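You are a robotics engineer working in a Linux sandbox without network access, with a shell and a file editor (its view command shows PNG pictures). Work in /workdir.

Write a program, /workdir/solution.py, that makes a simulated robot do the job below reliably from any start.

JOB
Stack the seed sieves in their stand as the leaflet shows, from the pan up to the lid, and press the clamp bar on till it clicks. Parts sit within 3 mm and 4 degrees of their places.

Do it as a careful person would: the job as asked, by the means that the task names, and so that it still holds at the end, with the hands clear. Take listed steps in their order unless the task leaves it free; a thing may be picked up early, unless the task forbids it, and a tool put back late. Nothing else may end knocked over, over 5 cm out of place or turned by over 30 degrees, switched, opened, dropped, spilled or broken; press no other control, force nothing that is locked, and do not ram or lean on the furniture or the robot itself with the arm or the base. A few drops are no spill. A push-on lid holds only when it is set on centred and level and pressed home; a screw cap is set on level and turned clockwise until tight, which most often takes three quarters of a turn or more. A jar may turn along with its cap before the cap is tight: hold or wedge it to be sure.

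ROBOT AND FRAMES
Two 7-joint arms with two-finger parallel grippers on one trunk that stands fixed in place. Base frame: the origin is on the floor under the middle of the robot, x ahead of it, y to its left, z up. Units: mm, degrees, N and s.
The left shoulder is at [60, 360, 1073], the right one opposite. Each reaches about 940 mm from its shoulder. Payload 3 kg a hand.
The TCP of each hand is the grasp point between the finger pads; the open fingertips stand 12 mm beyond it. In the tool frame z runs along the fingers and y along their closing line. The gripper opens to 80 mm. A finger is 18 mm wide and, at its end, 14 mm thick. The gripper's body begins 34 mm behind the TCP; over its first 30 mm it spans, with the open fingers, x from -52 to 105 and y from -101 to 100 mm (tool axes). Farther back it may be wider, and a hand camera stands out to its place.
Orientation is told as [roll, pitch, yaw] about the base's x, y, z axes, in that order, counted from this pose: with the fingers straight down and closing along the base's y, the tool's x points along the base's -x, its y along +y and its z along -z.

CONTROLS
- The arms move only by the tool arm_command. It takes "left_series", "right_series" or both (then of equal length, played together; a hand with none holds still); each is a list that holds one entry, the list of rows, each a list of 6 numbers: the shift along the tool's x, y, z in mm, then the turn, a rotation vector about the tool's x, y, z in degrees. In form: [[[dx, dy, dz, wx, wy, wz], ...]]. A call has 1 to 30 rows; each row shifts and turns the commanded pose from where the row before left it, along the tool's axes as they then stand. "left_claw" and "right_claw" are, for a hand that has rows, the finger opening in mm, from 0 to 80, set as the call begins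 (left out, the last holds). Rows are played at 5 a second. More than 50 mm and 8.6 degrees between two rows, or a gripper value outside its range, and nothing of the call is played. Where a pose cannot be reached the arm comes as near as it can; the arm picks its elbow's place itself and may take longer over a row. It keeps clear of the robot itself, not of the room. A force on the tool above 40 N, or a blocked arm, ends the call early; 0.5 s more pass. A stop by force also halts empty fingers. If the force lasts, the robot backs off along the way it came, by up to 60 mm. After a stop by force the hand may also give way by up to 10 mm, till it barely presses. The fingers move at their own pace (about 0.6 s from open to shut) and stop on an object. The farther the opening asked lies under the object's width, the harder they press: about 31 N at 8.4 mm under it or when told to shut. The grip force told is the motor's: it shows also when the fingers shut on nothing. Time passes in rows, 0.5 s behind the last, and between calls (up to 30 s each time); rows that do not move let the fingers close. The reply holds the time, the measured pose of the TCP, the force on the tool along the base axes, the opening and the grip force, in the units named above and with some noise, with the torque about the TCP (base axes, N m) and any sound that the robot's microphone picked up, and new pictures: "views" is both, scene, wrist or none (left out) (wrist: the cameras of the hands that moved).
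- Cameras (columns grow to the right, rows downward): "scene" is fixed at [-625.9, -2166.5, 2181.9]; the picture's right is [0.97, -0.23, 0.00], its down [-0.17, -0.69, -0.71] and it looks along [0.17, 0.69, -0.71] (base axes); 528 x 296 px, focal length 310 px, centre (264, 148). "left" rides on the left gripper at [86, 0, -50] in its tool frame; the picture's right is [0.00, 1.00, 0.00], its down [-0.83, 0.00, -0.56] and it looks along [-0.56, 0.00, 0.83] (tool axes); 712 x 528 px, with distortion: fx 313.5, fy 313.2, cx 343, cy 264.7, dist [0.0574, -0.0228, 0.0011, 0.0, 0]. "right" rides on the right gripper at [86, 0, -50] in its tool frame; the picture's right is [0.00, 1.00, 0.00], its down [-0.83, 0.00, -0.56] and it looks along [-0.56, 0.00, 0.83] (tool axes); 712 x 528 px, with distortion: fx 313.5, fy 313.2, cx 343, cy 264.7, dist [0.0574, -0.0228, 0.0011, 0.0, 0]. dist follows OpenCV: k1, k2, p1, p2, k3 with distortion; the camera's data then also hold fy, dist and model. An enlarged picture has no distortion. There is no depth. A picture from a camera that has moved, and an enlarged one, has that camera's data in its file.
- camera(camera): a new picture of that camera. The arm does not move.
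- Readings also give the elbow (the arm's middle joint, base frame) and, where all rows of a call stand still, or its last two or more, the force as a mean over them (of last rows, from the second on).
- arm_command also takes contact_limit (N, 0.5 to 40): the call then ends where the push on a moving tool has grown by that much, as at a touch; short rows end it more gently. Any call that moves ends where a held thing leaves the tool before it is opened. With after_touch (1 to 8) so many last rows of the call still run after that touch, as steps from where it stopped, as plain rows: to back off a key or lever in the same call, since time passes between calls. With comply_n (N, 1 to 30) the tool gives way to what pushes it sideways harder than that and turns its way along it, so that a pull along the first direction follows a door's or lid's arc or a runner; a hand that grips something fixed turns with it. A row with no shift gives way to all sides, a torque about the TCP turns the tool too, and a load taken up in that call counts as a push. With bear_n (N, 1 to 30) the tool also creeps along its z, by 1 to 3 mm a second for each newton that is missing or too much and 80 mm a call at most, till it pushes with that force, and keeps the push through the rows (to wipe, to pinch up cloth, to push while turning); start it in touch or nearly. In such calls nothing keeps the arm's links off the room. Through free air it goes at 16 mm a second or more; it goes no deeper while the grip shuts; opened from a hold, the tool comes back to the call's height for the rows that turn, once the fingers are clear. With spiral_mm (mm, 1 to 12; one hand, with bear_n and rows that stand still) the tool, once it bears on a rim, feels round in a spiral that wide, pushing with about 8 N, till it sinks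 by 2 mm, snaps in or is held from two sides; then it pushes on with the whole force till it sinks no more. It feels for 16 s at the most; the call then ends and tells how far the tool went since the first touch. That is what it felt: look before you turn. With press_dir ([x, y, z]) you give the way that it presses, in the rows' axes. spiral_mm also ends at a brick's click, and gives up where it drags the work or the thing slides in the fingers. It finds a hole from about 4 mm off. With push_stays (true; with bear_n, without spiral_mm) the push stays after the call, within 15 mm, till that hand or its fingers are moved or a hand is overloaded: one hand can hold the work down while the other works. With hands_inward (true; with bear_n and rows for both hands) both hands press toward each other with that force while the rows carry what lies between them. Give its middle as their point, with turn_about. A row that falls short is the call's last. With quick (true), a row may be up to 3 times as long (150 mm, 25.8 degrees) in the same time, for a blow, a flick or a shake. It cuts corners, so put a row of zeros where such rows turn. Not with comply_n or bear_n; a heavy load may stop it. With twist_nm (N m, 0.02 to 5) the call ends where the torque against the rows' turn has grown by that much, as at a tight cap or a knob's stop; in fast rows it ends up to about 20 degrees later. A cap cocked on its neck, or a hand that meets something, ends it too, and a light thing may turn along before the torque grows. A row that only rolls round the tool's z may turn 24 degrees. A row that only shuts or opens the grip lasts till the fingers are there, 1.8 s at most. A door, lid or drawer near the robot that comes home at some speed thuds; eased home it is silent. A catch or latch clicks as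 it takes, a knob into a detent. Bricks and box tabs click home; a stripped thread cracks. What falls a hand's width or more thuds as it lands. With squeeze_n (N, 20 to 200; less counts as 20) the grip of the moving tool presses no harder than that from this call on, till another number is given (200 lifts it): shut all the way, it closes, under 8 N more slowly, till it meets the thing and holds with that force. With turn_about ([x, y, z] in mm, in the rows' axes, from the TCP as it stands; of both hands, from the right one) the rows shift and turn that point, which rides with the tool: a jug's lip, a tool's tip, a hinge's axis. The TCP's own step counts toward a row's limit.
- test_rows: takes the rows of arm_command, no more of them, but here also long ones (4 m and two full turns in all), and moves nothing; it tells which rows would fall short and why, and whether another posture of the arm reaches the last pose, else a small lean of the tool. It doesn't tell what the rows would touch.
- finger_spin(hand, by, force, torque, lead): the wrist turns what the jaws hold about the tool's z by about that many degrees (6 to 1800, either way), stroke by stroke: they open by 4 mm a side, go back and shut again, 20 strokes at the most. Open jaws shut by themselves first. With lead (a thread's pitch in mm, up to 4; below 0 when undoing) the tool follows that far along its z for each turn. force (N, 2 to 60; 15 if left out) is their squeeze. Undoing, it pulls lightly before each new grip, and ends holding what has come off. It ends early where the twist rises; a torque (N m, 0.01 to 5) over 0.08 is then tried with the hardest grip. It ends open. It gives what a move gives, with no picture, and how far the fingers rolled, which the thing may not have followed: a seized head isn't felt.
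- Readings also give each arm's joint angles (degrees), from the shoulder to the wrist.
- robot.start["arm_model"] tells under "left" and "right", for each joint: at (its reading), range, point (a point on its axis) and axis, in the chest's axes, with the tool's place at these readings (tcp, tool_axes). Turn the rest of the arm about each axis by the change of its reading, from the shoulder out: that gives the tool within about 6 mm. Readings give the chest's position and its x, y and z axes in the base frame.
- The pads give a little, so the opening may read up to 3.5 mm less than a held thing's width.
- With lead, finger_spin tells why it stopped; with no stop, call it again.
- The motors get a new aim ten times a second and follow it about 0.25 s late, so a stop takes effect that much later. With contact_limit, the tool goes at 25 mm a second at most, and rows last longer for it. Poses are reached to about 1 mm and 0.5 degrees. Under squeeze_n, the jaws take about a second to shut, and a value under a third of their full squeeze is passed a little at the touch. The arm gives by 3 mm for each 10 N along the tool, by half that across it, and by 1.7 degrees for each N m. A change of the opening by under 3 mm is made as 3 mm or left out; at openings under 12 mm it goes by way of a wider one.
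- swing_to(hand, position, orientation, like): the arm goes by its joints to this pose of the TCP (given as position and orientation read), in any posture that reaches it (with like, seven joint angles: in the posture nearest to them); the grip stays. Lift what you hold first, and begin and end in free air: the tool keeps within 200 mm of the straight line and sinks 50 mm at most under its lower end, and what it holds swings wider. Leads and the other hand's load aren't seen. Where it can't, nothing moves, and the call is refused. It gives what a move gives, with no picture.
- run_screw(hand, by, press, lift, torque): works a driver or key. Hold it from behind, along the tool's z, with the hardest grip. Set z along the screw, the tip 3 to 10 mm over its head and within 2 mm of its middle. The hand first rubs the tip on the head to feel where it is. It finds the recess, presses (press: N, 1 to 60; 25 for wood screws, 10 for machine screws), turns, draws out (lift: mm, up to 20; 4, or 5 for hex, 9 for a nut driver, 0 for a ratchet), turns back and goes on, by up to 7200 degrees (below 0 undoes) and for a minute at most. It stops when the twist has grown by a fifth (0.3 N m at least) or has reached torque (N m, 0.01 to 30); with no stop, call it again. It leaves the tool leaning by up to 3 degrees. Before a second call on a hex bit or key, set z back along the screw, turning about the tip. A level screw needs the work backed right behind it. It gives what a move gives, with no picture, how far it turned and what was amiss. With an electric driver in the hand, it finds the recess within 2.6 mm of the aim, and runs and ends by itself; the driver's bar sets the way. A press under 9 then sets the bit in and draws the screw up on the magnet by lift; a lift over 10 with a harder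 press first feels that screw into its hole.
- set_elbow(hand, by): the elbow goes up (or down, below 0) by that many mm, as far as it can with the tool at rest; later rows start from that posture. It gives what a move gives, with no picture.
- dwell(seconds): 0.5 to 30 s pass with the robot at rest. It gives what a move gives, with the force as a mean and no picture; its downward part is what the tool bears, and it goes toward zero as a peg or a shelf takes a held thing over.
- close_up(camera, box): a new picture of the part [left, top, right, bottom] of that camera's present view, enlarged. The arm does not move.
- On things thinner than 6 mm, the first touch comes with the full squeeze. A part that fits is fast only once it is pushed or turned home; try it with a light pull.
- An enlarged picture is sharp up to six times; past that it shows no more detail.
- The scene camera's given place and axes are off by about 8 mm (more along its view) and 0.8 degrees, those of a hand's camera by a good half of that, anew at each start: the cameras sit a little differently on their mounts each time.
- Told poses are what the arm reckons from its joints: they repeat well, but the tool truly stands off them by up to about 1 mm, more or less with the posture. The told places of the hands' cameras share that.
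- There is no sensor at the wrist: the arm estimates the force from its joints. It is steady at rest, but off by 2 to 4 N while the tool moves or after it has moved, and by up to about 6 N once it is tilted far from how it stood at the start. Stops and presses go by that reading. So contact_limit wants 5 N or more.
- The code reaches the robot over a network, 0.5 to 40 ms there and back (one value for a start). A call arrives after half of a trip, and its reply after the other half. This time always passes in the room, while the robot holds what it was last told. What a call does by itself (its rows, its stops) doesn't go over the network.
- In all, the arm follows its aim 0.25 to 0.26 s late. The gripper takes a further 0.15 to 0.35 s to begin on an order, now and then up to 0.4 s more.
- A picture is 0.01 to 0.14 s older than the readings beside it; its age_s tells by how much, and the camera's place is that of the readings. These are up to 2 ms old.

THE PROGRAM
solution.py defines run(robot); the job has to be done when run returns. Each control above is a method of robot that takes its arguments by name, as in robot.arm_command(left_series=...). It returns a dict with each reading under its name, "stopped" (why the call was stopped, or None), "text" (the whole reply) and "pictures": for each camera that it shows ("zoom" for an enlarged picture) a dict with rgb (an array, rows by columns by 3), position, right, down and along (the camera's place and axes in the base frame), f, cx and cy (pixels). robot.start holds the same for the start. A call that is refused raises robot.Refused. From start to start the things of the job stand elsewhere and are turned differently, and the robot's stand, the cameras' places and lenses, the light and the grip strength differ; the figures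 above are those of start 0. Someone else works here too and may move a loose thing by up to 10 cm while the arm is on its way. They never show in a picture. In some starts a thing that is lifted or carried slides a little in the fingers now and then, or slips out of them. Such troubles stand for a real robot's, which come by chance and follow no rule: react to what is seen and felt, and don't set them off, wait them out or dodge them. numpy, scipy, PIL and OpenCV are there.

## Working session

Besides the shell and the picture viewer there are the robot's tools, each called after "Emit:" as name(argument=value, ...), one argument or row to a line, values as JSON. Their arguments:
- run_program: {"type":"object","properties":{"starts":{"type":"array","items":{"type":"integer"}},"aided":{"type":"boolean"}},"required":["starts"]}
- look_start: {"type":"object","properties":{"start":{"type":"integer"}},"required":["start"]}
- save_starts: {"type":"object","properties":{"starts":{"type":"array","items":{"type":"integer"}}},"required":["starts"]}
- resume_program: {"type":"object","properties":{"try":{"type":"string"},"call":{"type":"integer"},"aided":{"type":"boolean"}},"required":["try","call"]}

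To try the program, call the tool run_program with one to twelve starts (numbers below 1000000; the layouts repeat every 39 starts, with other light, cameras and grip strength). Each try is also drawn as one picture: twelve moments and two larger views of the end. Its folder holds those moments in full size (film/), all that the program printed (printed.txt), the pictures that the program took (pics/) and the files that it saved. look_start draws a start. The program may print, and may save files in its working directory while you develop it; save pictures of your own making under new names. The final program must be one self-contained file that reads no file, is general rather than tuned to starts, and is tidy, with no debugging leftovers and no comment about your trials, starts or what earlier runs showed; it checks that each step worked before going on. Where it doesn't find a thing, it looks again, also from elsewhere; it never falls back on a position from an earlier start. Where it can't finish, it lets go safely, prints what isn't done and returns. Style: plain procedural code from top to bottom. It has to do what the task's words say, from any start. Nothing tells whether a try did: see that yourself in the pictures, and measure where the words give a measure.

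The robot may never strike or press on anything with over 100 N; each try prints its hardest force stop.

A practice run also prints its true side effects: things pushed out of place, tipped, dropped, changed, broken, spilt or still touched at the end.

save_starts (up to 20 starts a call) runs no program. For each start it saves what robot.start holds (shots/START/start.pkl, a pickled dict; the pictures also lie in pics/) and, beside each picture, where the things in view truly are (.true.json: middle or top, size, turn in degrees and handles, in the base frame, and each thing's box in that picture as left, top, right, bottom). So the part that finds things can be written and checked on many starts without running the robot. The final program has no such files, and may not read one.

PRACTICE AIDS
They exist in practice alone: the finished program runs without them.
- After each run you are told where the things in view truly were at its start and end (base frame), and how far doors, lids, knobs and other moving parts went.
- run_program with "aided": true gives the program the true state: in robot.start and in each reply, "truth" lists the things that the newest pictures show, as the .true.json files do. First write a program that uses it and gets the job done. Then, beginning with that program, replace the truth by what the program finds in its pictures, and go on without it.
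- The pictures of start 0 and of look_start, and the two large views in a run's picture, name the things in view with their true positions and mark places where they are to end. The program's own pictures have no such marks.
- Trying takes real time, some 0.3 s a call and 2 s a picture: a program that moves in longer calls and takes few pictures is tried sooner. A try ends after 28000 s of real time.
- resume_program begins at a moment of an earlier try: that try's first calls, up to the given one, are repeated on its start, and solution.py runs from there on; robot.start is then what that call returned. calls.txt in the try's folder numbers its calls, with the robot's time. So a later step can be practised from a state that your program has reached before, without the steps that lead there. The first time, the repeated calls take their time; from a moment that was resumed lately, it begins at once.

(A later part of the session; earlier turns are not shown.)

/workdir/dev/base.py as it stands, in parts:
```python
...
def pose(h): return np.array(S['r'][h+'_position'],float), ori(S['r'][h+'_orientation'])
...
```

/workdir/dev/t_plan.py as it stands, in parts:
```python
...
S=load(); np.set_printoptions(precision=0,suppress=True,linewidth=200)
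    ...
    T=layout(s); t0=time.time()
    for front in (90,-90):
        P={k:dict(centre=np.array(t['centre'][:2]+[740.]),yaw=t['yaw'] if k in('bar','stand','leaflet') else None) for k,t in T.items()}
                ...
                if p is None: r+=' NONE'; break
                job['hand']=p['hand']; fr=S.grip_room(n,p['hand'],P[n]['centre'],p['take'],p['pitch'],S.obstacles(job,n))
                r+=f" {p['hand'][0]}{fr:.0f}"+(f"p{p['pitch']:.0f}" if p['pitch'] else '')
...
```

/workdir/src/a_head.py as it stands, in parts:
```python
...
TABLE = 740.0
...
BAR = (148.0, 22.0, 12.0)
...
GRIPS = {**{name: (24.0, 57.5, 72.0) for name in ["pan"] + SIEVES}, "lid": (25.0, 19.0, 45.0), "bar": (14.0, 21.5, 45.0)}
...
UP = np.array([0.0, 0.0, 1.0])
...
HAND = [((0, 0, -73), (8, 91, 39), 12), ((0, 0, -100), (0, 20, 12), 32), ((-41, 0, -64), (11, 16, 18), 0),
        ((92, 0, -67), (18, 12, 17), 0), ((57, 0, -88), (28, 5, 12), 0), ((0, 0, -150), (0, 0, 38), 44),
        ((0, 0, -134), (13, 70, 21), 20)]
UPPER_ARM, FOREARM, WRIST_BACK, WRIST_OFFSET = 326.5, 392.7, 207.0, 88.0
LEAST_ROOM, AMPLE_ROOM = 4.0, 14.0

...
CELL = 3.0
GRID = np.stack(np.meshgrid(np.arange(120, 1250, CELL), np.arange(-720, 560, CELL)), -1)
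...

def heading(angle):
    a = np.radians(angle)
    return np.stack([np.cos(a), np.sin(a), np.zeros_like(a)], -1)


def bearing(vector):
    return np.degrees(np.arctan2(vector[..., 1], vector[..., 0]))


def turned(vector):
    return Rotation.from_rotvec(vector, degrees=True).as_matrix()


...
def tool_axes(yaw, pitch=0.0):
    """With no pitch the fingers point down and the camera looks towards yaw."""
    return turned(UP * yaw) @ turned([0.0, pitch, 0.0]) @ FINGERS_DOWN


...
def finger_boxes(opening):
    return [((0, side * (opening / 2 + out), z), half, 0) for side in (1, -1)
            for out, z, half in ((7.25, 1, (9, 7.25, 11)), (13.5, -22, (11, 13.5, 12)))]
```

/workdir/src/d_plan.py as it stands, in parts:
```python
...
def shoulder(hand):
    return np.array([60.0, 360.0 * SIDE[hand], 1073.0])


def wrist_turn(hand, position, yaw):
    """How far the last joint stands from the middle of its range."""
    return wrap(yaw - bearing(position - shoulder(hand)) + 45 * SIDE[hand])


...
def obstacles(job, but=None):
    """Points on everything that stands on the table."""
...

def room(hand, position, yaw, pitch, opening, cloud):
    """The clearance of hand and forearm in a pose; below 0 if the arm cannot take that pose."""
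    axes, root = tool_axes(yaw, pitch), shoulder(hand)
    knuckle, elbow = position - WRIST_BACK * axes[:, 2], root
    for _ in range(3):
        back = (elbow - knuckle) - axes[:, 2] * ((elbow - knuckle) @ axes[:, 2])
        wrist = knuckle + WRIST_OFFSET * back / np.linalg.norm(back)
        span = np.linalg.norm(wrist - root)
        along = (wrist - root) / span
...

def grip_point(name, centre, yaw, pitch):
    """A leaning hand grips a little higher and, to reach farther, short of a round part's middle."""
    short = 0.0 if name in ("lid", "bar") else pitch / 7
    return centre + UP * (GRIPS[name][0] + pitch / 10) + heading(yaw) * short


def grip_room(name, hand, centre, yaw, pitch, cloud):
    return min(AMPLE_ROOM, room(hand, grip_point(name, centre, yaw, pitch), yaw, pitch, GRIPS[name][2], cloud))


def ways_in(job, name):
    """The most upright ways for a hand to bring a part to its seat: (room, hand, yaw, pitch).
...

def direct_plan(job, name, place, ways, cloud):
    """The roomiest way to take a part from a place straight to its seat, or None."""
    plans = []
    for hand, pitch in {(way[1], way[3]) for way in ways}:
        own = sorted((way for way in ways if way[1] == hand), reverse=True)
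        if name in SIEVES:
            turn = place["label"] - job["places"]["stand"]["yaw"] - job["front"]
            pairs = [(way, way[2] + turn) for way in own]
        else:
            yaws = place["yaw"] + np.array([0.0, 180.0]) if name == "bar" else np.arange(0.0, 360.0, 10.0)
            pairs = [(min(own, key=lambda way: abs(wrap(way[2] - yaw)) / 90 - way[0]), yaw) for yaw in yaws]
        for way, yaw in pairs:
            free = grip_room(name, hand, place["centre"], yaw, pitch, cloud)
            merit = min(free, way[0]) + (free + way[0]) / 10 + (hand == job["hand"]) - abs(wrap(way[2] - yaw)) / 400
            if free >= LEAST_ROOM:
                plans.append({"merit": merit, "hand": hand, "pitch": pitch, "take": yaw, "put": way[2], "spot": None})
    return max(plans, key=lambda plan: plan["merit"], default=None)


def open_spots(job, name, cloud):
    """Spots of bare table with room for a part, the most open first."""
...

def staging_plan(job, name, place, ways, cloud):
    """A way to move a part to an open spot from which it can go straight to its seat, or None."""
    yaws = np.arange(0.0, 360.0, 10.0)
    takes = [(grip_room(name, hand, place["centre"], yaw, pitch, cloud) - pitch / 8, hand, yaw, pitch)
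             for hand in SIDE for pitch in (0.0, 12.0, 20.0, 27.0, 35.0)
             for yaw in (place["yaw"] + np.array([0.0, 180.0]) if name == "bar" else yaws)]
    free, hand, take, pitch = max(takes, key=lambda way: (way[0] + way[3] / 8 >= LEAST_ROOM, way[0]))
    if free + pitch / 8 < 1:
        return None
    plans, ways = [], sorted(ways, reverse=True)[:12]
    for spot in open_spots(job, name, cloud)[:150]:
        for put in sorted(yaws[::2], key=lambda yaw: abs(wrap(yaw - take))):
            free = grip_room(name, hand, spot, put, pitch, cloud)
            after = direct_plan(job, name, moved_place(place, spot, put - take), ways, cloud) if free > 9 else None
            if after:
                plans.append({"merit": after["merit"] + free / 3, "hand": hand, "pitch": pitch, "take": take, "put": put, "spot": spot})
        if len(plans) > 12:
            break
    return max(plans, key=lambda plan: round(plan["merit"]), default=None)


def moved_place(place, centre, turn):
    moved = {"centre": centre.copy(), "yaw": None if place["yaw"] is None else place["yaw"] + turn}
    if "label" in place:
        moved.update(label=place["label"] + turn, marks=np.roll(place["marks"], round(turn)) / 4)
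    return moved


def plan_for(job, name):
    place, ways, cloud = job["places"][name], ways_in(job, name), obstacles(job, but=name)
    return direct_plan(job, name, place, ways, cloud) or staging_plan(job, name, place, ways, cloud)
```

```bash
cd /workdir; python3 - <<'EOF'
s=open('src/d_plan.py').read()
a=s.index('def room('); b=s.index('def grip_point')
s=s[:a]+'''def arm_links(hand, position, axes):
    """Wrist and forearm with the elbow up, as rods (start, end, radius), and how far the arm is from its limits."""
    root, knuckle = shoulder(hand), position - WRIST_BACK * axes[:, 2]
    forward = unit(knuckle - root)
    for _ in range(5):
        wrist = knuckle - WRIST_OFFSET * unit(forward - axes[:, 2] * (forward @ axes[:, 2]))
        span = np.linalg.norm(wrist - root)
        along = (wrist - root) / span
        bend = np.arccos(min(1.0, (FOREARM ** 2 + span ** 2 - UPPER_ARM ** 2) / (2 * FOREARM * span))) + ELBOW_KINK
        forward = along * np.cos(bend) - unit(UP - along * along[2]) * np.sin(bend)
    left = np.cross(axes[:, 2], wrist - knuckle) / WRIST_OFFSET
    rods = [(knuckle, wrist, 51), (wrist - 10 * left, wrist + 80 * left, 50), (wrist, wrist - 384 * forward, 54),
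            (wrist + 80 * left, wrist + 20 * left - 220 * forward, 48)]
    straight = np.degrees(np.arccos(forward @ axes[:, 2]))
    return rods, min(UPPER_ARM + FOREARM - span, span - 300, straight - 15)


def room(hand, position, yaw, pitch, opening, cloud):
    """The clearance of hand and forearm in a pose; below 0 if the arm cannot take that pose."""
    axes = tool_axes(yaw, pitch)
    rods, spare = arm_links(hand, position, axes)
    spare = min(spare, 150 - abs(wrist_turn(hand, position, yaw)))
    if spare < 0:
        return spare - 100
    least = min(50.0, LEAST_ROOM + spare)
    local = (cloud[np.linalg.norm(cloud - position, axis=1) < 240] - position) @ axes
    for middle, half, rounding in HAND + finger_boxes(opening):
        out = np.maximum(np.abs(local - middle) - half, 0)
        flat = np.maximum(np.hypot(out[:, 0], out[:, 1]) - rounding, 0)
        least = np.min(np.hypot(flat, out[:, 2]), initial=least)
    tall = cloud[cloud[:, 2] > rods[0][1][2] - 130]
    for start, end, radius in rods:
        line = end - start
        nearest = start + np.clip((tall - start) @ line / (line @ line), 0, 1)[:, None] * line
        least = np.min(np.linalg.norm(tall - nearest, axis=1) - radius, initial=least)
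    return least


'''+s[b:]
s=s.replace('''else pitch / 7''','''else min(8.0, pitch / 5)''').replace("(GRIPS[name][0] + pitch / 10)","(GRIPS[name][0] + min(pitch, 35) / 10)")
s=s.replace("def direct_plan(job, name, place, ways, cloud):","def direct_plan(job, name, place, ways, cloud, least):")
s=s.replace("            if free >= LEAST_ROOM:\n                plans.append({\"merit\": merit","            if free >= least:\n                plans.append({\"merit\": merit")
a=s.index('def staging_plan(')
s=s[:a]+'''def moved_place(place, centre, turn):
    moved = {"centre": centre.copy(), "yaw": None if place["yaw"] is None else place["yaw"] + turn}
    if "label" in place:
        moved.update(label=place["label"] + turn, marks=np.roll(place["marks"], round(turn)) / 4)
    return moved


def staging_plan(job, name, place, ways, cloud, least):
    """A way to move a part to an open spot from which it can go straight to its seat, or None."""
    yaws = place["yaw"] + np.array([0.0, 180.0]) if name == "bar" else np.arange(0.0, 360.0, 6.0)
    takes = [(grip_room(name, hand, place["centre"], yaw, pitch, cloud), hand, yaw, pitch)
             for hand in SIDE for pitch in np.arange(0.0, 46.0, 5.0) for yaw in yaws]
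    takes = [way for way in takes if way[0] >= least]
    if not takes:
        return None
    _, hand, take, pitch = max(takes, key=lambda way: way[0] - way[3] / 6 + (way[1] == job["hand"]) / 2
                               + np.cos(np.radians(way[2] - bearing(shoulder(way[1]) - place["centre"]))) / 4)
    plans, ways = [], sorted(ways, reverse=True)[:12]
    for spot in open_spots(job, name, cloud)[:150]:
        for turn in np.arange(-160.0, 161.0, 20.0) if pitch < 12 else np.arange(-40.0, 41.0, 20.0):
            free = grip_room(name, hand, spot, take + turn, pitch, cloud)
            after = free > 9 and direct_plan(job, name, moved_place(place, spot, turn), ways, cloud, 9)
            if after:
                merit = after["merit"] + free / 3 - abs(turn) / 100 - len(plans) / 20
                plans.append({"merit": merit, "hand": hand, "pitch": pitch, "take": take, "put": take + turn, "spot": spot})
        if len(plans) > 12:
            break
    return max(plans, key=lambda plan: plan["merit"], default=None)


def shove_plan(job, place, ways, cloud, least, shoves=1):
    """A push with the fingertips that slides the bar to where the hand can straddle it, or None."""
    table = cv2.morphologyEx((job["bare"] > 0.6).astype(np.uint8), cv2.MORPH_CLOSE, np.ones((31, 31), np.uint8))
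    inland = cv2.distanceTransform(table, cv2.DIST_L2, 5) * CELL
    low = cloud[cloud[:, 2] < TABLE + 30]

    def leeway(centre):
        out = np.abs((low - centre) @ turned(UP * place["yaw"]))[:, :2] - np.array(BAR[:2]) / 2
        column, row = ((centre[:2] - GRID[0, 0]) / CELL).astype(int)
        return min(out.max(1).min(), inland[row, column] - 35)

    plans, stops = [], []
    for quarter in range(4):
        way = heading(place["yaw"] + 90.0 * quarter)
        opening, back = (50.0, BAR[1] / 2 + 16) if quarter % 2 else (0.0, BAR[0] / 2 + 22)
        start = place["centre"] + UP * 16 - way * back
        pushers = [(AMPLE_ROOM, hand, place["yaw"] + side, pitch) for hand in SIDE for side in (90, -90) for pitch in (0.0, 14.0, -14.0)]
        for distance in np.arange(0.0, 250.0, 12.0):
            end, centre = start + way * (distance + 7 * (distance > 0)), place["centre"] + way * distance
            pushers = [(min(free, room(hand, end, yaw, pitch, opening, cloud)), hand, yaw, pitch) for free, hand, yaw, pitch in pushers]
            pushers = [pusher for pusher in pushers if pusher[0] >= least]
            if not pushers or leeway(centre) < min(5, leeway(place["centre"])):
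                break
            free, hand, yaw, pitch = max(pushers, key=lambda pusher: pusher[0] - abs(pusher[3]) / 7 + (pusher[1] == job["hand"]) / 2)
            after = direct_plan(job, "bar", moved_place(place, centre, 0), ways, cloud, least)
            plan = {"merit": free - abs(pitch) / 7 - distance / 25, "hand": hand, "take": yaw, "pitch": pitch,
                    "opening": opening, "start": start, "end": end, "spot": centre}
            if after and distance > 0:
                plans.append(dict(plan, merit=plan["merit"] + after["merit"]))
            elif distance > 0 and distance % 24 == 0:
                stops.append(plan)
    if not plans and shoves > 1:
        for plan in sorted(stops, key=lambda plan: -plan["merit"]):
            if shove_plan(job, moved_place(place, plan["spot"], 0), ways, cloud, least, shoves - 1):
                return plan
    return max(plans, key=lambda plan: plan["merit"], default=None)


def plan_for(job, name):
    """The next move for a part, with a wide margin if there is a way, else with a narrow one."""
    place, ways, cloud = job["places"][name], ways_in(job, name), obstacles(job, but=name)
    for least in (2 * LEAST_ROOM, LEAST_ROOM, 1.0) if ways else ():
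        plan = (direct_plan(job, name, place, ways, cloud, least)
                or name == "bar" and shove_plan(job, place, ways, cloud, least, 2)
                or staging_plan(job, name, place, ways, cloud, least))
        if plan:
            return plan
    return None

'''
open('src/d_plan.py','w').write(s)
s=open('src/a_head.py').read()
s=s.replace("LEAST_ROOM, AMPLE","ELBOW_KINK = np.radians(12.1)\nLEAST_ROOM, AMPLE")
s=s.replace("def heading(angle):",'''def unit(vector):
    return vector / np.linalg.norm(vector)


def heading(angle):''')
open('src/a_head.py','w').write(s)
s=open('dev/t_plan.py').read()
s=s.replace("for front in (90,-90)","for front in (90,)")
s=s.replace("                job['hand']=p['hand'];","""                if 'end' in p:
                    r+=f" shove {p['hand'][0]} p{p['pitch']:.0f} o{p['opening']:.0f} d{np.linalg.norm(p['end']-p['start']):.0f} m{p['merit']:.0f}"; P[n]=S.moved_place(P[n],p['spot'],0); continue
                job['hand']=p['hand'];""")
open('dev/t_plan.py','w').write(s)
EOF
timeout 570 python3 dev/t_plan.py $(seq 0 19) > /tmp/p1 2>&1 & timeout 570 python3 dev/t_plan.py $(seq 20 38) > /tmp/p2 2>&1; wait; cat /tmp/p1 /tmp/p2 | sed -E 's#[a-z]{3} [lr]1[0-4]/(7|9|10)\|##g'
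```

```text
0 yel l14 r14/9|bar shove r p-14 o50 d19 m28 r14/13 1
1 yel l14p30 l14/9|bar shove l p0 o0 d55 m15 r9/13 1
2 pan l9/10|gre r14p5 r9/9|red l14p15 l14/9|bar shove l p0 o50 d31 m20 l9/13 2
3 pan NONE|blu l14/5|gre r14p10 r14/7|yel l14p25 l14/9|bar shove r p-14 o50 d43 m11 shove l p14 o50 d31 m25 l11/13 3
4 blu r8/9|yel l13p10 r9/9|ora r14p5 r9/9|bar l14/13 2
5 pan l14p5 r14/10|yel r14p25 r14/9|ora r9/9|bar shove r p-14 o50 d43 m25 r14/13 3
6 gre r14p10 r10/9|yel r14p10 r10/9|bar l12/13 2
7 pan r14p10 r14/10|yel r14p15 r14/9|lid l14p5 l14/7|bar shove l p-14 o50 d19 m28 l13/13 5
8 gre r9/9|yel r14p20 r14/9|ora l13/8|red r14p10 l10/9|bar shove r p-14 o50 d31 m21 l13/13 2
9 pan r14p10 l12/10|blu r9/9|yel r14p5 r14/9|bar shove r p14 o0 d127 m10 l12/13 4
10 blu r9p30 r14/9|ora l14p30 r12/9|bar l14/13 2
11 yel r14p30 r14/9|bar NONE 2
12 blu l14p20 l14/9|gre l14p10 l10/9|bar shove l p0 o50 d31 m27 l14/13 3
13 pan l14p5 r12/10|blu l14 r10/9|red r12p45 r14/9|lid r14p5 r14/7|bar l14 r9/13 5
14 gre l14p5 l14/9|yel r14p15 r14/9|bar shove r p14 o0 d67 m20 l8/13 3
15 pan l14p10 l14/10|gre r14p10 r14/9|red r14 r10/9|bar l11/13 4
16 pan r14p5 r14/10|blu l14p20 l14/9|ora l14 l14/9|red l14p5 l14/9|bar l14/13 5
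17 pan r13p5 r11/10|green?|yel l14p30 l14/14|ora l9/8|bar l9/13 3
18 blu l14p5 l10/9|yel r14p5 r14/9|ora r14 r14/9|lid r14p5 r14/7|bar l9/13 4
19 gre r8/9|yel l14p15 l14/9|ora r9/9|bar NONE 2
45
20 blu r14p5 r14/9|yel r14p15 r14/9|bar shove r p14 o50 d31 m24 r10/13 2
21 gre l14p5 l10/9|yel l14p10 l14/9|red r12p30 r14/9|bar shove l p0 o0 d43 m26 r11/13 3
22 green?|yel l14/14|red l14p15 l12/9|lid l14p5 l14/7|bar shove l p14 o0 d91 m24 r12/13 3
23 pan r14p5 l14/10|yel r14p15 r14/9|bar r14/13 2
24 red r14 r10/9|lid r14p5 r11/7|bar shove l p0 o50 d31 m28 l14/13 4
25 gre r14p10 r14/9|yel l14 r9/9|red l14 r14/9|lid r14p5 r9/7|bar shove r p-14 o50 d31 m5 shove l p0 o0 d55 m28 r13/13 5
26 pan r14p5 r14/10|red l14p5 l14/9|bar r14p5 r14/13 3
27 pan l14p10 r11/10|yel r14 r10/9|red l14p5 l12/9|lid r9/7|bar l9/13 5
28 blu l14p5 l14/9|lid?|bar shove l p14 o0 d55 m5 shove r p14 o0 d247 m-5 shove r p0 o50 d19 m23 3
29 pan l9/10|gre r9/9|red r14p5 r10/9|bar shove l p14 o50 d103 m24 l12/13 2
30 gre r14p5 r14/9|yel l14p25 l14/9|ora r14p10 r14/9|red r14p10 r14/9|bar l14/13 4
31 green?|yel r14p25 r14/14|ora l8/8|bar shove l p14 o0 d55 m22 r12/13 1
32 pan l14p5 l14/10|gre l9/9|yel r14 r14/9|ora r14p10 r14/9|bar shove l p0 o0 d43 m20 r9/13 4
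33 pan r9/10|blu l14p25 l9/9|gre l14p10 l10/9|bar r11/13 2
34 pan r14p10 r9/10|yel r3p35 r14/9|bar shove l p0 o50 d31 m28 l14/13 4
35 pan?|blu l14/11|yel l14p10 l10/9|bar l8/13 1
36 blu l14p5 l14/9|bar shove r p-14 o50 d43 m26 r13/13 2
37 red l14p30 r14/9|lid r14p10 r14/7|bar l14/13 3
38 blu r14/5|yel l14 r14/9|ora NONE|lid r12p35 r14/7|bar r14/13 2
41
```

```bash
cd /workdir && ls -la . src dev runs | head -100 && cat src/a_head.py
```

```text
.:
total 40
drwxr-xr-x  9 agent agent 4096 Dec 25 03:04 .
drwxr-xr-x 22 root  root  4096 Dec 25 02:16 ..
drwxr-xr-x  2 agent agent 4096 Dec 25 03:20 dev
drwxr-xr-x  2 agent agent 4096 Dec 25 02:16 pics
drwxr-xr-x 20 agent agent 4096 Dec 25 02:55 runs
drwxr-xr-x 42 agent agent 4096 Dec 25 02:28 shots
-rw-r--r--  1 agent agent 3545 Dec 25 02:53 solution.py
drwxr-xr-x  2 agent agent 4096 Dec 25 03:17 src
drwxr-xr-x  3 agent agent 4096 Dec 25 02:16 start0
drwxr-xr-x  2 agent agent 4096 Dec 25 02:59 view

dev:
total 124
drwxr-xr-x 2 agent agent  4096 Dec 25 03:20 .
drwxr-xr-x 9 agent agent  4096 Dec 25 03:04 ..
-rw-r--r-- 1 agent agent  2734 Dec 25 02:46 base.py
-rw-r--r-- 1 agent agent  2607 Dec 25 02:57 col.py
-rw-r--r-- 1 agent agent  2317 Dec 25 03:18 data.py
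-rw-r--r-- 1 agent agent   908 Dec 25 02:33 handm.py
-rw-r--r-- 1 agent agent  1807 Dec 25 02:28 layouts.py
-rw-r--r-- 1 agent agent 34585 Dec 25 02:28 layouts.txt
-rw-r--r-- 1 agent agent   609 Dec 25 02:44 logm.py
-rw-r--r-- 1 agent agent   594 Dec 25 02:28 mont.py
-rw-r--r-- 1 agent agent   397 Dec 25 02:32 reach.py
-rw-r--r-- 1 agent agent   975 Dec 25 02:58 t1.py
-rw-r--r-- 1 agent agent  1526 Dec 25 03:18 t_bar.py
-rw-r--r-- 1 agent agent  1474 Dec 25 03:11 t_bias.py
-rw-r--r-- 1 agent agent  1165 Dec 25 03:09 t_cal.py
-rw-r--r-- 1 agent agent  1418 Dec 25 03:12 t_close.py
-rw-r--r-- 1 agent agent  2157 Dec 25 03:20 t_far.py
-rw-r--r-- 1 agent agent  1270 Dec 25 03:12 t_label.py
-rw-r--r-- 1 agent agent   659 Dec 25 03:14 t_label2.py
-rw-r--r-- 1 agent agent  1323 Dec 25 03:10 t_lens.py
-rw-r--r-- 1 agent agent  1947 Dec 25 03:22 t_plan.py
-rw-r--r-- 1 agent agent   838 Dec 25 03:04 t_search.py

runs:
total 80
drwxr-xr-x 20 agent agent 4096 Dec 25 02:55 .
drwxr-xr-x  9 agent agent 4096 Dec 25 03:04 ..
drwxr-xr-x  3 agent agent 4096 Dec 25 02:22 002_start1
drwxr-xr-x  4 agent agent 4096 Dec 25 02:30 004_start0
drwxr-xr-x  4 agent agent 4096 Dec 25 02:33 005_start0
drwxr-xr-x  4 agent agent 4096 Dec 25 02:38 006_start0
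drwxr-xr-x  4 agent agent 4096 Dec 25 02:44 007_start1
drwxr-xr-x  4 agent agent 4096 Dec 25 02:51 008_start15
drwxr-xr-x  4 agent agent 4096 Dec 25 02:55 009_start39
drwxr-xr-x  4 agent agent 4096 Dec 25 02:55 009_start42
drwxr-xr-x  4 agent agent 4096 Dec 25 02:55 009_start47
drwxr-xr-x  4 agent agent 4096 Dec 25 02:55 009_start49
drwxr-xr-x  4 agent agent 4096 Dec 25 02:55 009_start52
drwxr-xr-x  4 agent agent 4096 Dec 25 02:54 009_start60
drwxr-xr-x  4 agent agent 4096 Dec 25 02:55 009_start62
drwxr-xr-x  4 agent agent 4096 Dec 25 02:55 009_start64
drwxr-xr-x  4 agent agent 4096 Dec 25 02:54 009_start71
drwxr-xr-x  4 agent agent 4096 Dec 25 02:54 009_start73
drwxr-xr-x  4 agent agent 4096 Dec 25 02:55 009_start75
drwxr-xr-x  4 agent agent 4096 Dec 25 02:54 009_start77

src:
total 44
drwxr-xr-x 2 agent agent  4096 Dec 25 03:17 .
drwxr-xr-x 9 agent agent  4096 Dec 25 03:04 ..
-rw-r--r-- 1 agent agent  2972 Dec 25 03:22 a_head.py
-rw-r--r-- 1 agent agent  6218 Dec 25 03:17 b_vision.py
-rw-r--r-- 1 agent agent  9361 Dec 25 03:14 c_fit.py
-rw-r--r-- 1 agent agent 11782 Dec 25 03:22 d_plan.py
"""Stack the seed sieves in their stand and press the clamp bar on.

Lengths are in mm, angles in degrees. A pose is a position and a matrix whose columns are its axes.
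The place of a thing is the middle of its underside, and its yaw.
"""
import cv2
import numpy as np
from scipy.ndimage import uniform_filter1d
from scipy.spatial.transform import Rotation

# The parts, in the leaflet's order. The sieves' labels all face one long side of the stand.
SIEVES = ["blue", "green", "yellow", "orange", "red"]
STACK = ["pan"] + SIEVES + ["lid"]
PARTS = STACK + ["bar"]
HUES = {"blue": 137, "green": -140, "yellow": -81, "orange": -58, "red": -7}
TABLE = 740.0
RADIUS, HEIGHT, SPIGOT, PITCH = 29.0, 27.0, 6.0, 21.0
LABEL_ARC = 54
BAR = (148.0, 22.0, 12.0)
BASE = (160.0, 96.0, 14.0)
POST_OFFSET, POST_HEIGHT = 60.0, 183.0
LEAFLET = (420.0, 193.0, 265.0)

# How each thing is gripped: the TCP's height over its underside, its width there, and the opening to pass it.
GRIPS = {**{name: (24.0, 57.5, 72.0) for name in ["pan"] + SIEVES}, "lid": (25.0, 19.0, 45.0), "bar": (14.0, 21.5, 45.0)}

# The robot. The hand's pieces are boxes in the tool frame: middle, half size, rounding about z.
SIDE = {"left": 1, "right": -1}
UP = np.array([0.0, 0.0, 1.0])
FINGERS_DOWN = np.diag([-1.0, 1.0, -1.0])
HAND = [((0, 0, -73), (8, 91, 39), 12), ((0, 0, -100), (0, 20, 12), 32), ((-41, 0, -64), (11, 16, 18), 0),
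        ((92, 0, -67), (18, 12, 17), 0), ((57, 0, -88), (28, 5, 12), 0), ((0, 0, -150), (0, 0, 38), 44),
        ((0, 0, -134), (13, 70, 21), 20)]
UPPER_ARM, FOREARM, WRIST_BACK, WRIST_OFFSET = 326.5, 392.7, 207.0, 88.0
ELBOW_KINK = np.radians(12.1)
LEAST_ROOM, AMPLE_ROOM = 4.0, 14.0

# The map of the table.
CELL = 3.0
GRID = np.stack(np.meshgrid(np.arange(120, 1250, CELL), np.arange(-720, 560, CELL)), -1)


# ---------------------------------------------------------------- geometry

def wrap(angle):
    return (angle + 180.0) % 360.0 - 180.0


def unit(vector):
    return vector / np.linalg.norm(vector)


def heading(angle):
    a = np.radians(angle)
    return np.stack([np.cos(a), np.sin(a), np.zeros_like(a)], -1)


def bearing(vector):
    return np.degrees(np.arctan2(vector[..., 1], vector[..., 0]))


def turned(vector):
    return Rotation.from_rotvec(vector, degrees=True).as_matrix()


def ramp(value, zero, one):
    return np.clip((value - zero) / (one - zero), 0.0, 1.0)


def tool_axes(yaw, pitch=0.0):
    """With no pitch the fingers point down and the camera looks towards yaw."""
    return turned(UP * yaw) @ turned([0.0, pitch, 0.0]) @ FINGERS_DOWN


def tool_pose(reading, hand):
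    axes = Rotation.from_euler("xyz", reading[hand + "_orientation"], degrees=True).as_matrix()
    return np.array(reading[hand + "_position"], float), axes @ FINGERS_DOWN


def finger_boxes(opening):
    return [((0, side * (opening / 2 + out), z), half, 0) for side in (1, -1)
            for out, z, half in ((7.25, 1, (9, 7.25, 11)), (13.5, -22, (11, 13.5, 12)))]
```

```bash
cd /workdir && cat src/b_vision.py src/c_fit.py
```

```text
# ---------------------------------------------------------------- pictures

def camera_pose(view):
    """Place and axes (right, down, along) of the camera, with the measured error of its mount."""
    picture, mount = view["picture"], view["mount"]
    axes = np.array([picture["right"], picture["down"], picture["along"]]).T
    return picture["position"] + axes @ mount[:3], axes @ turned(mount[3:])


def project(view, points):
    picture = view["picture"]
    eye, axes = camera_pose(view)
    local = (points - eye) @ axes
    depth = np.maximum(local[..., 2], 1e-3)
    x, y = local[..., 0] / depth, local[..., 1] / depth
    k1, k2, p1, p2, _ = picture["dist"]
    r2 = np.minimum(x * x + y * y, 2.5)
    stretch = 1 + k1 * r2 + k2 * r2 * r2
    u = x * stretch + 2 * p1 * x * y + p2 * (r2 + 2 * x * x)
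    v = y * stretch + 2 * p2 * x * y + p1 * (r2 + 2 * y * y)
    return np.stack([picture["cx"] + picture["f"] * u, picture["cy"] + picture["fy"] * v], -1)


def sample(image, pixels):
    pixels = np.clip(pixels, -1e4, 1e4).astype(np.float32)
    return cv2.remap(image, pixels[..., 0], pixels[..., 1], cv2.INTER_LINEAR)


def make_view(reading, hand, mount):
    """A picture with maps that tell how much each pixel looks like the table and like each thing."""
    view = {"picture": reading["pictures"][hand], "hand": hand, "mount": mount}
    light = cv2.GaussianBlur(view["picture"]["rgb"].astype(np.float32), (0, 0), 0.8) + 4
    red, blue = np.log(light[..., 0] / light[..., 1]), np.log(light[..., 2] / light[..., 1])
    teal = (red < -0.15) & (red > -0.8) & (np.abs(blue + 0.05) < 0.25)
    red, blue = [tint - (np.median(tint[teal]) if teal.any() else 0) for tint in (red, blue)]
    table = ramp(np.hypot(red, 0.7 * blue), 0.2, 0.07)
    hue = np.degrees(np.arctan2(blue - 0.04, red - 0.25))
    colour = np.hypot(blue - 0.04, red - 0.25)
    grey = ramp(red, 0.05, 0.2) * ramp(colour, 0.45, 0.25)
    around = [cv2.blur(cv2.blur(image, (91, 91)), (91, 91)) + 0.02 * image.mean() + 1e-6
              for image in (table * light[..., 1], table)]
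    bright = light[..., 1] * around[1] / around[0]

    free = np.ones(table.shape, np.float32)
    position, axes = tool_pose(reading, hand)
    corners = np.array([(x, y, z) for x in (1, -1) for y in (1, -1) for z in (1, -1)])
    for middle, half, _ in finger_boxes(reading[hand + "_gripper_width"]):
        pixels = project(view, position + (middle + corners * (np.array(half) + 4)) @ axes.T)
        cv2.fillConvexPoly(free, cv2.convexHull(pixels.astype(np.int32)), 0)

    view["maps"] = {name: ramp(colour, 0.35, 0.7) * ramp(np.abs(wrap(hue - own)), width, width / 2)
                    for (name, own), width in zip(HUES.items(), (40, 28, 16, 16, 32))}
    view["maps"].update(free=free, rgb=light, table=table, grey=grey, shine=np.log(light.sum(-1)),
                        light=grey * ramp(bright, 0.65, 1.0), dark=grey * ramp(bright, 1.2, 0.8))
    return view


# ---------------------------------------------------------------- finding things on the table

def table_map(views, channel, height):
    """One map of every view, laid on a level plane, and where each view sees that plane."""
    plane = np.dstack([GRID, np.full(GRID.shape[:2], TABLE + height)])
    pixels = [project(view, plane) for view in views]
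    seen = np.array([sample(view["maps"]["free"], at) for view, at in zip(views, pixels)])
    return np.array([sample(view["maps"][channel], at) for view, at in zip(views, pixels)]) * seen, seen


def mean_map(views, channel, height):
    values, seen = table_map(views, channel, height)
    return values.sum(0) / np.maximum(seen.sum(0), 1)


def share(image, mask):
    return cv2.filter2D(image, -1, (mask / mask.sum()).astype(np.float32), borderType=cv2.BORDER_CONSTANT)


def stencil(size, yaw, middle=(0, 0)):
    """For the cells round the middle: how far outside a disc (yaw None) or a rectangle they lie."""
    cells = int((np.hypot(size[0], size[1]) / 2 + 40) / CELL)
    x, y = np.meshgrid(*[np.arange(-cells, cells + 1) * CELL] * 2)
    if yaw is None:
        return np.hypot(x - middle[0], y - middle[1]) - size[0] / 2
    c, s, _ = heading(yaw)
    return np.maximum(np.abs(x * c + y * s) - size[0] / 2, np.abs(y * c - x * s) - size[1] / 2)


def best_match(scores, yaws):
    which, row, column = np.unravel_index(np.argmax(scores), np.shape(scores))
    place = {"centre": np.append(GRID[row, column], TABLE), "yaw": yaws[which]}
    return place, scores[which][row, column]


def search(views, name):
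    """The spot where the thing's colour fills its shape with table all round it, and how well it does."""
    channel = {"pan": "light", "bar": "light", "lid": "dark", "stand": "grey"}.get(name, name)
    height = {"lid": 8, "bar": 12, "stand": 10}.get(name, 18)
    size = {"bar": BAR, "stand": BASE}.get(name, (2 * RADIUS, 2 * RADIUS))
    own, table = mean_map(views, channel, height), mean_map(views, "table", height)
    yaws = np.arange(0.0, 180.0, 5.0) if name in ("bar", "stand") else [None]
    scores = []
    for yaw in yaws:
        out = stencil(size, yaw)
        inside, beside = (out < 0) & (out > (-9 if name in SIEVES else -50)), (out > 8) & (out < 20)
        score = (share(own, inside) - share(own, beside)) * share(table, beside)
        if name == "bar":
            ends = [stencil(size, None, heading(yaw) * x) < 4 - BAR[0] / 2 for x in (POST_OFFSET, -POST_OFFSET)]
            score *= ramp(share(own, ends[0] | ends[1]), 1.6, 0.6)
        scores.append(score * ramp(share(table, inside), 0.9, 0.0))
    return best_match(scores, yaws)


def bare_table(views):
    """Where some view shows the table's top."""
    return np.array([cv2.blur(layer, (3, 3)) for layer in table_map(views, "table", 0)[0]]).max(0)


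def find_leaflet(views):
    """A leaflet is a large rectangle that no view shows as table, with table round it."""
    bare = bare_table(views)
    paper = mean_map(views, "grey", 0) * (1 - bare)
    yaws = np.arange(0.0, 180.0, 3.0)
    scores = []
    for yaw in yaws:
        out = stencil(LEAFLET, yaw)
        scores.append(share(paper - 2 * bare, out < -3) * ramp(share(bare, (out > 3) & (out < 25)), 0.25, 1.0))
    return best_match(scores, yaws)


# ---------------------------------------------------------------- fitting outlines

def arc(channel, radius, z, middle=0.0, half=180.0, sense=1, x=0.0):
    """An edge: its map, its points, and their tangents; the map falls off to the right of the tangent."""
    count = int(half * radius / 150) + 8
    angles = middle + half * np.linspace(-1, 1, count, endpoint=False) + half / count
    return channel, heading(angles) * radius + [x, 0, z], heading(angles + 90) * sense


def sides(channel, size, eye):
    """The edges of a box against what lies behind it; with no eye, those of its top."""
    edges = []
    for quarter in range(4):
        out, along = heading(90.0 * quarter), heading(90.0 * quarter + 90)
        depth, length = size[quarter % 2] / 2, size[1 - quarter % 2] / 2 - 4
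        z = 0.0 if eye is not None and eye @ out > depth else size[2]
        steps = np.linspace(-length, length, int(length / 4) + 5)[:, None]
        edges.append((channel, out * depth + along * steps + UP * z, along + 0 * steps))
    return edges


def outline(name, eye):
    """The edges of a thing in its own frame, as seen from eye."""
    if name == "bar":
        holes = [arc("shine", 4.7, BAR[2], sense=-1, x=x) for x in (POST_OFFSET, -POST_OFFSET)]
        return sides("grey", BAR, eye) + sides("shine", BAR, None) + holes
    if name == "stand":
        return sides("grey", BASE, eye) + [arc("shine", 32.5, 20.0), arc("shine", 27.7, 20.0, sense=-1)]
    toward = bearing(eye)
    half = np.degrees(np.arccos(min(1.0, RADIUS / np.hypot(eye[0], eye[1]))))
    channel = {"pan": "light", "lid": "dark"}.get(name, name)
    top = 9.0 if name == "lid" else HEIGHT
    edges = [arc(channel, RADIUS, SPIGOT, toward, half), arc(channel, RADIUS, top, toward + 180, 180 - half)]
    if name != "lid" and np.linalg.norm(eye) < 200:
        edges += [arc("shine", RADIUS, top, toward, half), arc("shine", RADIUS - 1.6, top, sense=-1)]
    return edges


def find_edges(view, edges, centre, axes, window):
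    """For each point of the edges: its pixel, its normal, and how far out and how strong the nearest edge is."""
    steps = np.arange(-window - 1.0, window + 1.1, 0.5)
    found = []
    for channel, points, tangents in edges:
        pixels = project(view, centre + points @ axes.T)
        along = project(view, centre + (points + 0.1 * tangents) @ axes.T) - pixels
        along /= np.linalg.norm(along, axis=1, keepdims=True) + 1e-9
        normals = along[:, ::-1] * [-1, 1]
        lines = pixels[:, None] + normals[:, None] * steps[:, None]
        profile = sum(sample(view["maps"][channel], lines + along[:, None] * k) for k in (-1.5, 0, 1.5)) / 3
        free = sample(view["maps"]["free"], lines) > 0.99
        drop = np.maximum(profile[:, :-4] - profile[:, 4:], 0) * free[:, :-4] * free[:, 4:]
        offsets = steps[2:-2]
        peak = np.argmax(drop * np.exp(-0.5 * (offsets / window) ** 2), axis=1)
        rgb = sample(view["maps"]["rgb"], lines)
        weight = np.sum((rgb[:, :-4] - rgb[:, 4:]) ** 2, -1) ** 2 * (np.abs(offsets - offsets[peak][:, None]) < 1.6) * (drop > 0)
        strength = ramp(drop[np.arange(len(peak)), peak], *((0.03, 0.12) if channel == "shine" else (0.1, 0.35)))
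        found.append((pixels, normals, weight @ offsets / (weight.sum(1) + 1e-9), strength, free[:, len(steps) // 2]))
    return [np.concatenate(column) for column in zip(*found)]


def fit(view, name, centre, axes, slack):
    """Fit a thing's outline to a view, starting at a pose.

    slack tells how far off the pose may be, along and about the thing's own axes.
    Gives the pose, and the share of the visible outline that lies on an edge.
    """
    eye = (camera_pose(view)[0] - centre) @ axes
    edges = outline(name, eye)
    points = np.concatenate([edge[1] for edge in edges])
    slack = np.append(np.maximum(slack, 1e-3), 0.7)
    change = np.zeros(7)

    def moved(by):
        return centre + axes @ by[:3], axes @ turned(by[3:6])

    window = np.clip(2 * slack[:3].max() * view["picture"]["f"] / np.linalg.norm(eye), 4, 45)
    for _ in range(7):
        pixels, normals, offsets, strength, seen = find_edges(view, edges, *moved(change), round(window))
        slopes = np.ones((len(points), 7))
        for k in range(6):
            middle, frame = moved(change + 0.1 * np.eye(7)[k])
            slopes[:, k] = np.sum((project(view, middle + points @ frame.T) - pixels) * normals, axis=1) / 0.1
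        offsets -= change[6]
        step = np.zeros(7)
        for scale in np.geomspace(window, max(window / 4, 1.0), 5):
            weight = strength / (1 + ((offsets - slopes @ step) / scale) ** 2) ** 2 / scale ** 2
            step = np.linalg.solve(slopes.T * weight @ slopes + np.diag(slack ** -2.0),
                                   slopes.T @ (weight * offsets) - change / slack ** 2)
        change += step
        window = max(window * 0.55, 3)
    parts = np.concatenate([np.full(len(edge[1]), 1 / len(edge[1]) / len(edges)) for edge in edges])
    quality = parts @ (strength * (np.abs(offsets - slopes @ step) < 1.5)) / max(parts @ seen, 0.5)
    return *moved(change), quality


def fit_upright(view, name, place, slack):
    """Fit a thing that stands level."""
    free_yaw = slack / 2 if name in ("bar", "stand") else 0
    centre, axes, quality = fit(view, name, place["centre"], turned(UP * (place["yaw"] or 0)),
                                [slack, slack, min(slack, 4), 0, 0, free_yaw])
    return {"centre": centre, "yaw": bearing(axes[:, 0]) if free_yaw else place["yaw"]}, quality


def wall_marks(view, name, centre, axes):
    """For each degree round a sieve's wall: above 0 where the view shows label, below 0 where bare wall."""
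    out = heading(np.arange(360.0)) @ axes.T
    wall = centre + RADIUS * out[:, None] + np.array([15.0, 17.0, 19.5, 25.5])[:, None] * axes[:, 2]
    ray = camera_pose(view)[0] - wall[:, 1]
    detail = view["picture"]["f"] * np.sum(ray * out, axis=1) / np.sum(ray * ray, axis=1)
    own, grey, free = [sample(view["maps"][channel], project(view, wall)) for channel in (name, "grey", "free")]
    clear = ramp(own[:, 3], 0.1, 0.4) * free.min(1) * ramp(detail, 0.08, 0.2)
    return clear * detail ** 2 * np.mean((1 - own + grey) / 2 - own, axis=1, where=np.arange(4) < 3)


def label_of(marks):
    """The likeliest direction of the label, and how sharply one of its ends was seen."""
    def spread(width):
        return uniform_filter1d(marks, width, mode="wrap")

    middle = np.argmax(spread(LABEL_ARC + 1) + 0.02 * spread(2 * LABEL_ARC))
    near = spread(9)
    ends = [min(near[(middle + side * (LABEL_ARC // 2 - 6)) % 360], -near[(middle + side * (LABEL_ARC // 2 + 6)) % 360])
            for side in (1, -1)]
    return float(middle), max(ends)


def sight_of(view, place, fitted):
    """What a view tells about a place, in the camera's own frame."""
    eye, axes = camera_pose(view)
    return {"hand": view["hand"], "camera": camera_pose(dict(view, mount=np.zeros(6))), "place": place,
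            "ray": (fitted["centre"] - eye) @ axes, "yaw": fitted["yaw"]}


def adjust(mounts, sights):
    """Correct the cameras' mounts and the places that were sighted, so that all sights agree."""
    places = list({id(sight["place"]): sight["place"] for sight in sights}.values())
    column = {id(place): 12 + 2 * k for k, place in enumerate(places)}
    rows, sums = np.zeros((len(sights), 3, 12 + 2 * len(places))), np.zeros((len(sights), 3))
    for k, sight in enumerate(sights):
        (eye, axes), ray, place = sight["camera"], sight["ray"], sight["place"]
        first, spot, reach = 6 * list(SIDE).index(sight["hand"]), column[id(place)], np.linalg.norm(ray)
        lengthwise = np.outer(ray, ray) / reach ** 2
        trust = (np.eye(3) - lengthwise) / (0.4 + reach / 1000) + lengthwise / (0.5 + reach ** 2 / 15000)
        rows[k, :, first:first + 6] = trust @ np.hstack([np.eye(3), np.radians(np.cross(np.eye(3), ray)).T])
        rows[k, :, spot:spot + 2] = -trust @ axes.T[:, :2]
        sums[k] = trust @ ((place["centre"] - eye) @ axes - ray)
    prior = np.diag(np.append([5, 5, 8, 0.5, 0.5, 0.5] * 2, [100] * 2 * len(places)) ** -2.0)
    weight = np.ones(len(sights))
    for _ in range(12):
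        values = np.linalg.solve(np.einsum("k,kia,kib->ab", weight, rows, rows) + prior,
                                 np.einsum("k,kia,ki->a", weight, rows, sums))
        weight = 1 / (1 + np.sum((rows @ values - sums) ** 2, axis=1) / 4)
    for k, hand in enumerate(SIDE):
        mounts[hand][:] = values[6 * k:6 * k + 6]
    for place in places:
        place["centre"][:2] += values[column[id(place)]:][:2]


def locate(views, mounts, sights, names, slack):
    """Find things in a set of views. Gives those that more than one view confirms, and their sights."""
    places, new = {}, []
    for name in names:
        place, score = search(views, name)
        fits = [(view, *fit_upright(view, name, place, slack)) for view in views] if score > 0.1 else []
        own = [sight_of(view, place, fitted) for view, fitted, quality in fits if quality > 0.6]
        if len(own) > 1:
            if place["yaw"] is not None:
                place["yaw"] += np.median([wrap(sight["yaw"] - place["yaw"]) for sight in own])
            places[name] = place
            new += own
    adjust(mounts, sights + new)
    return places, new
```

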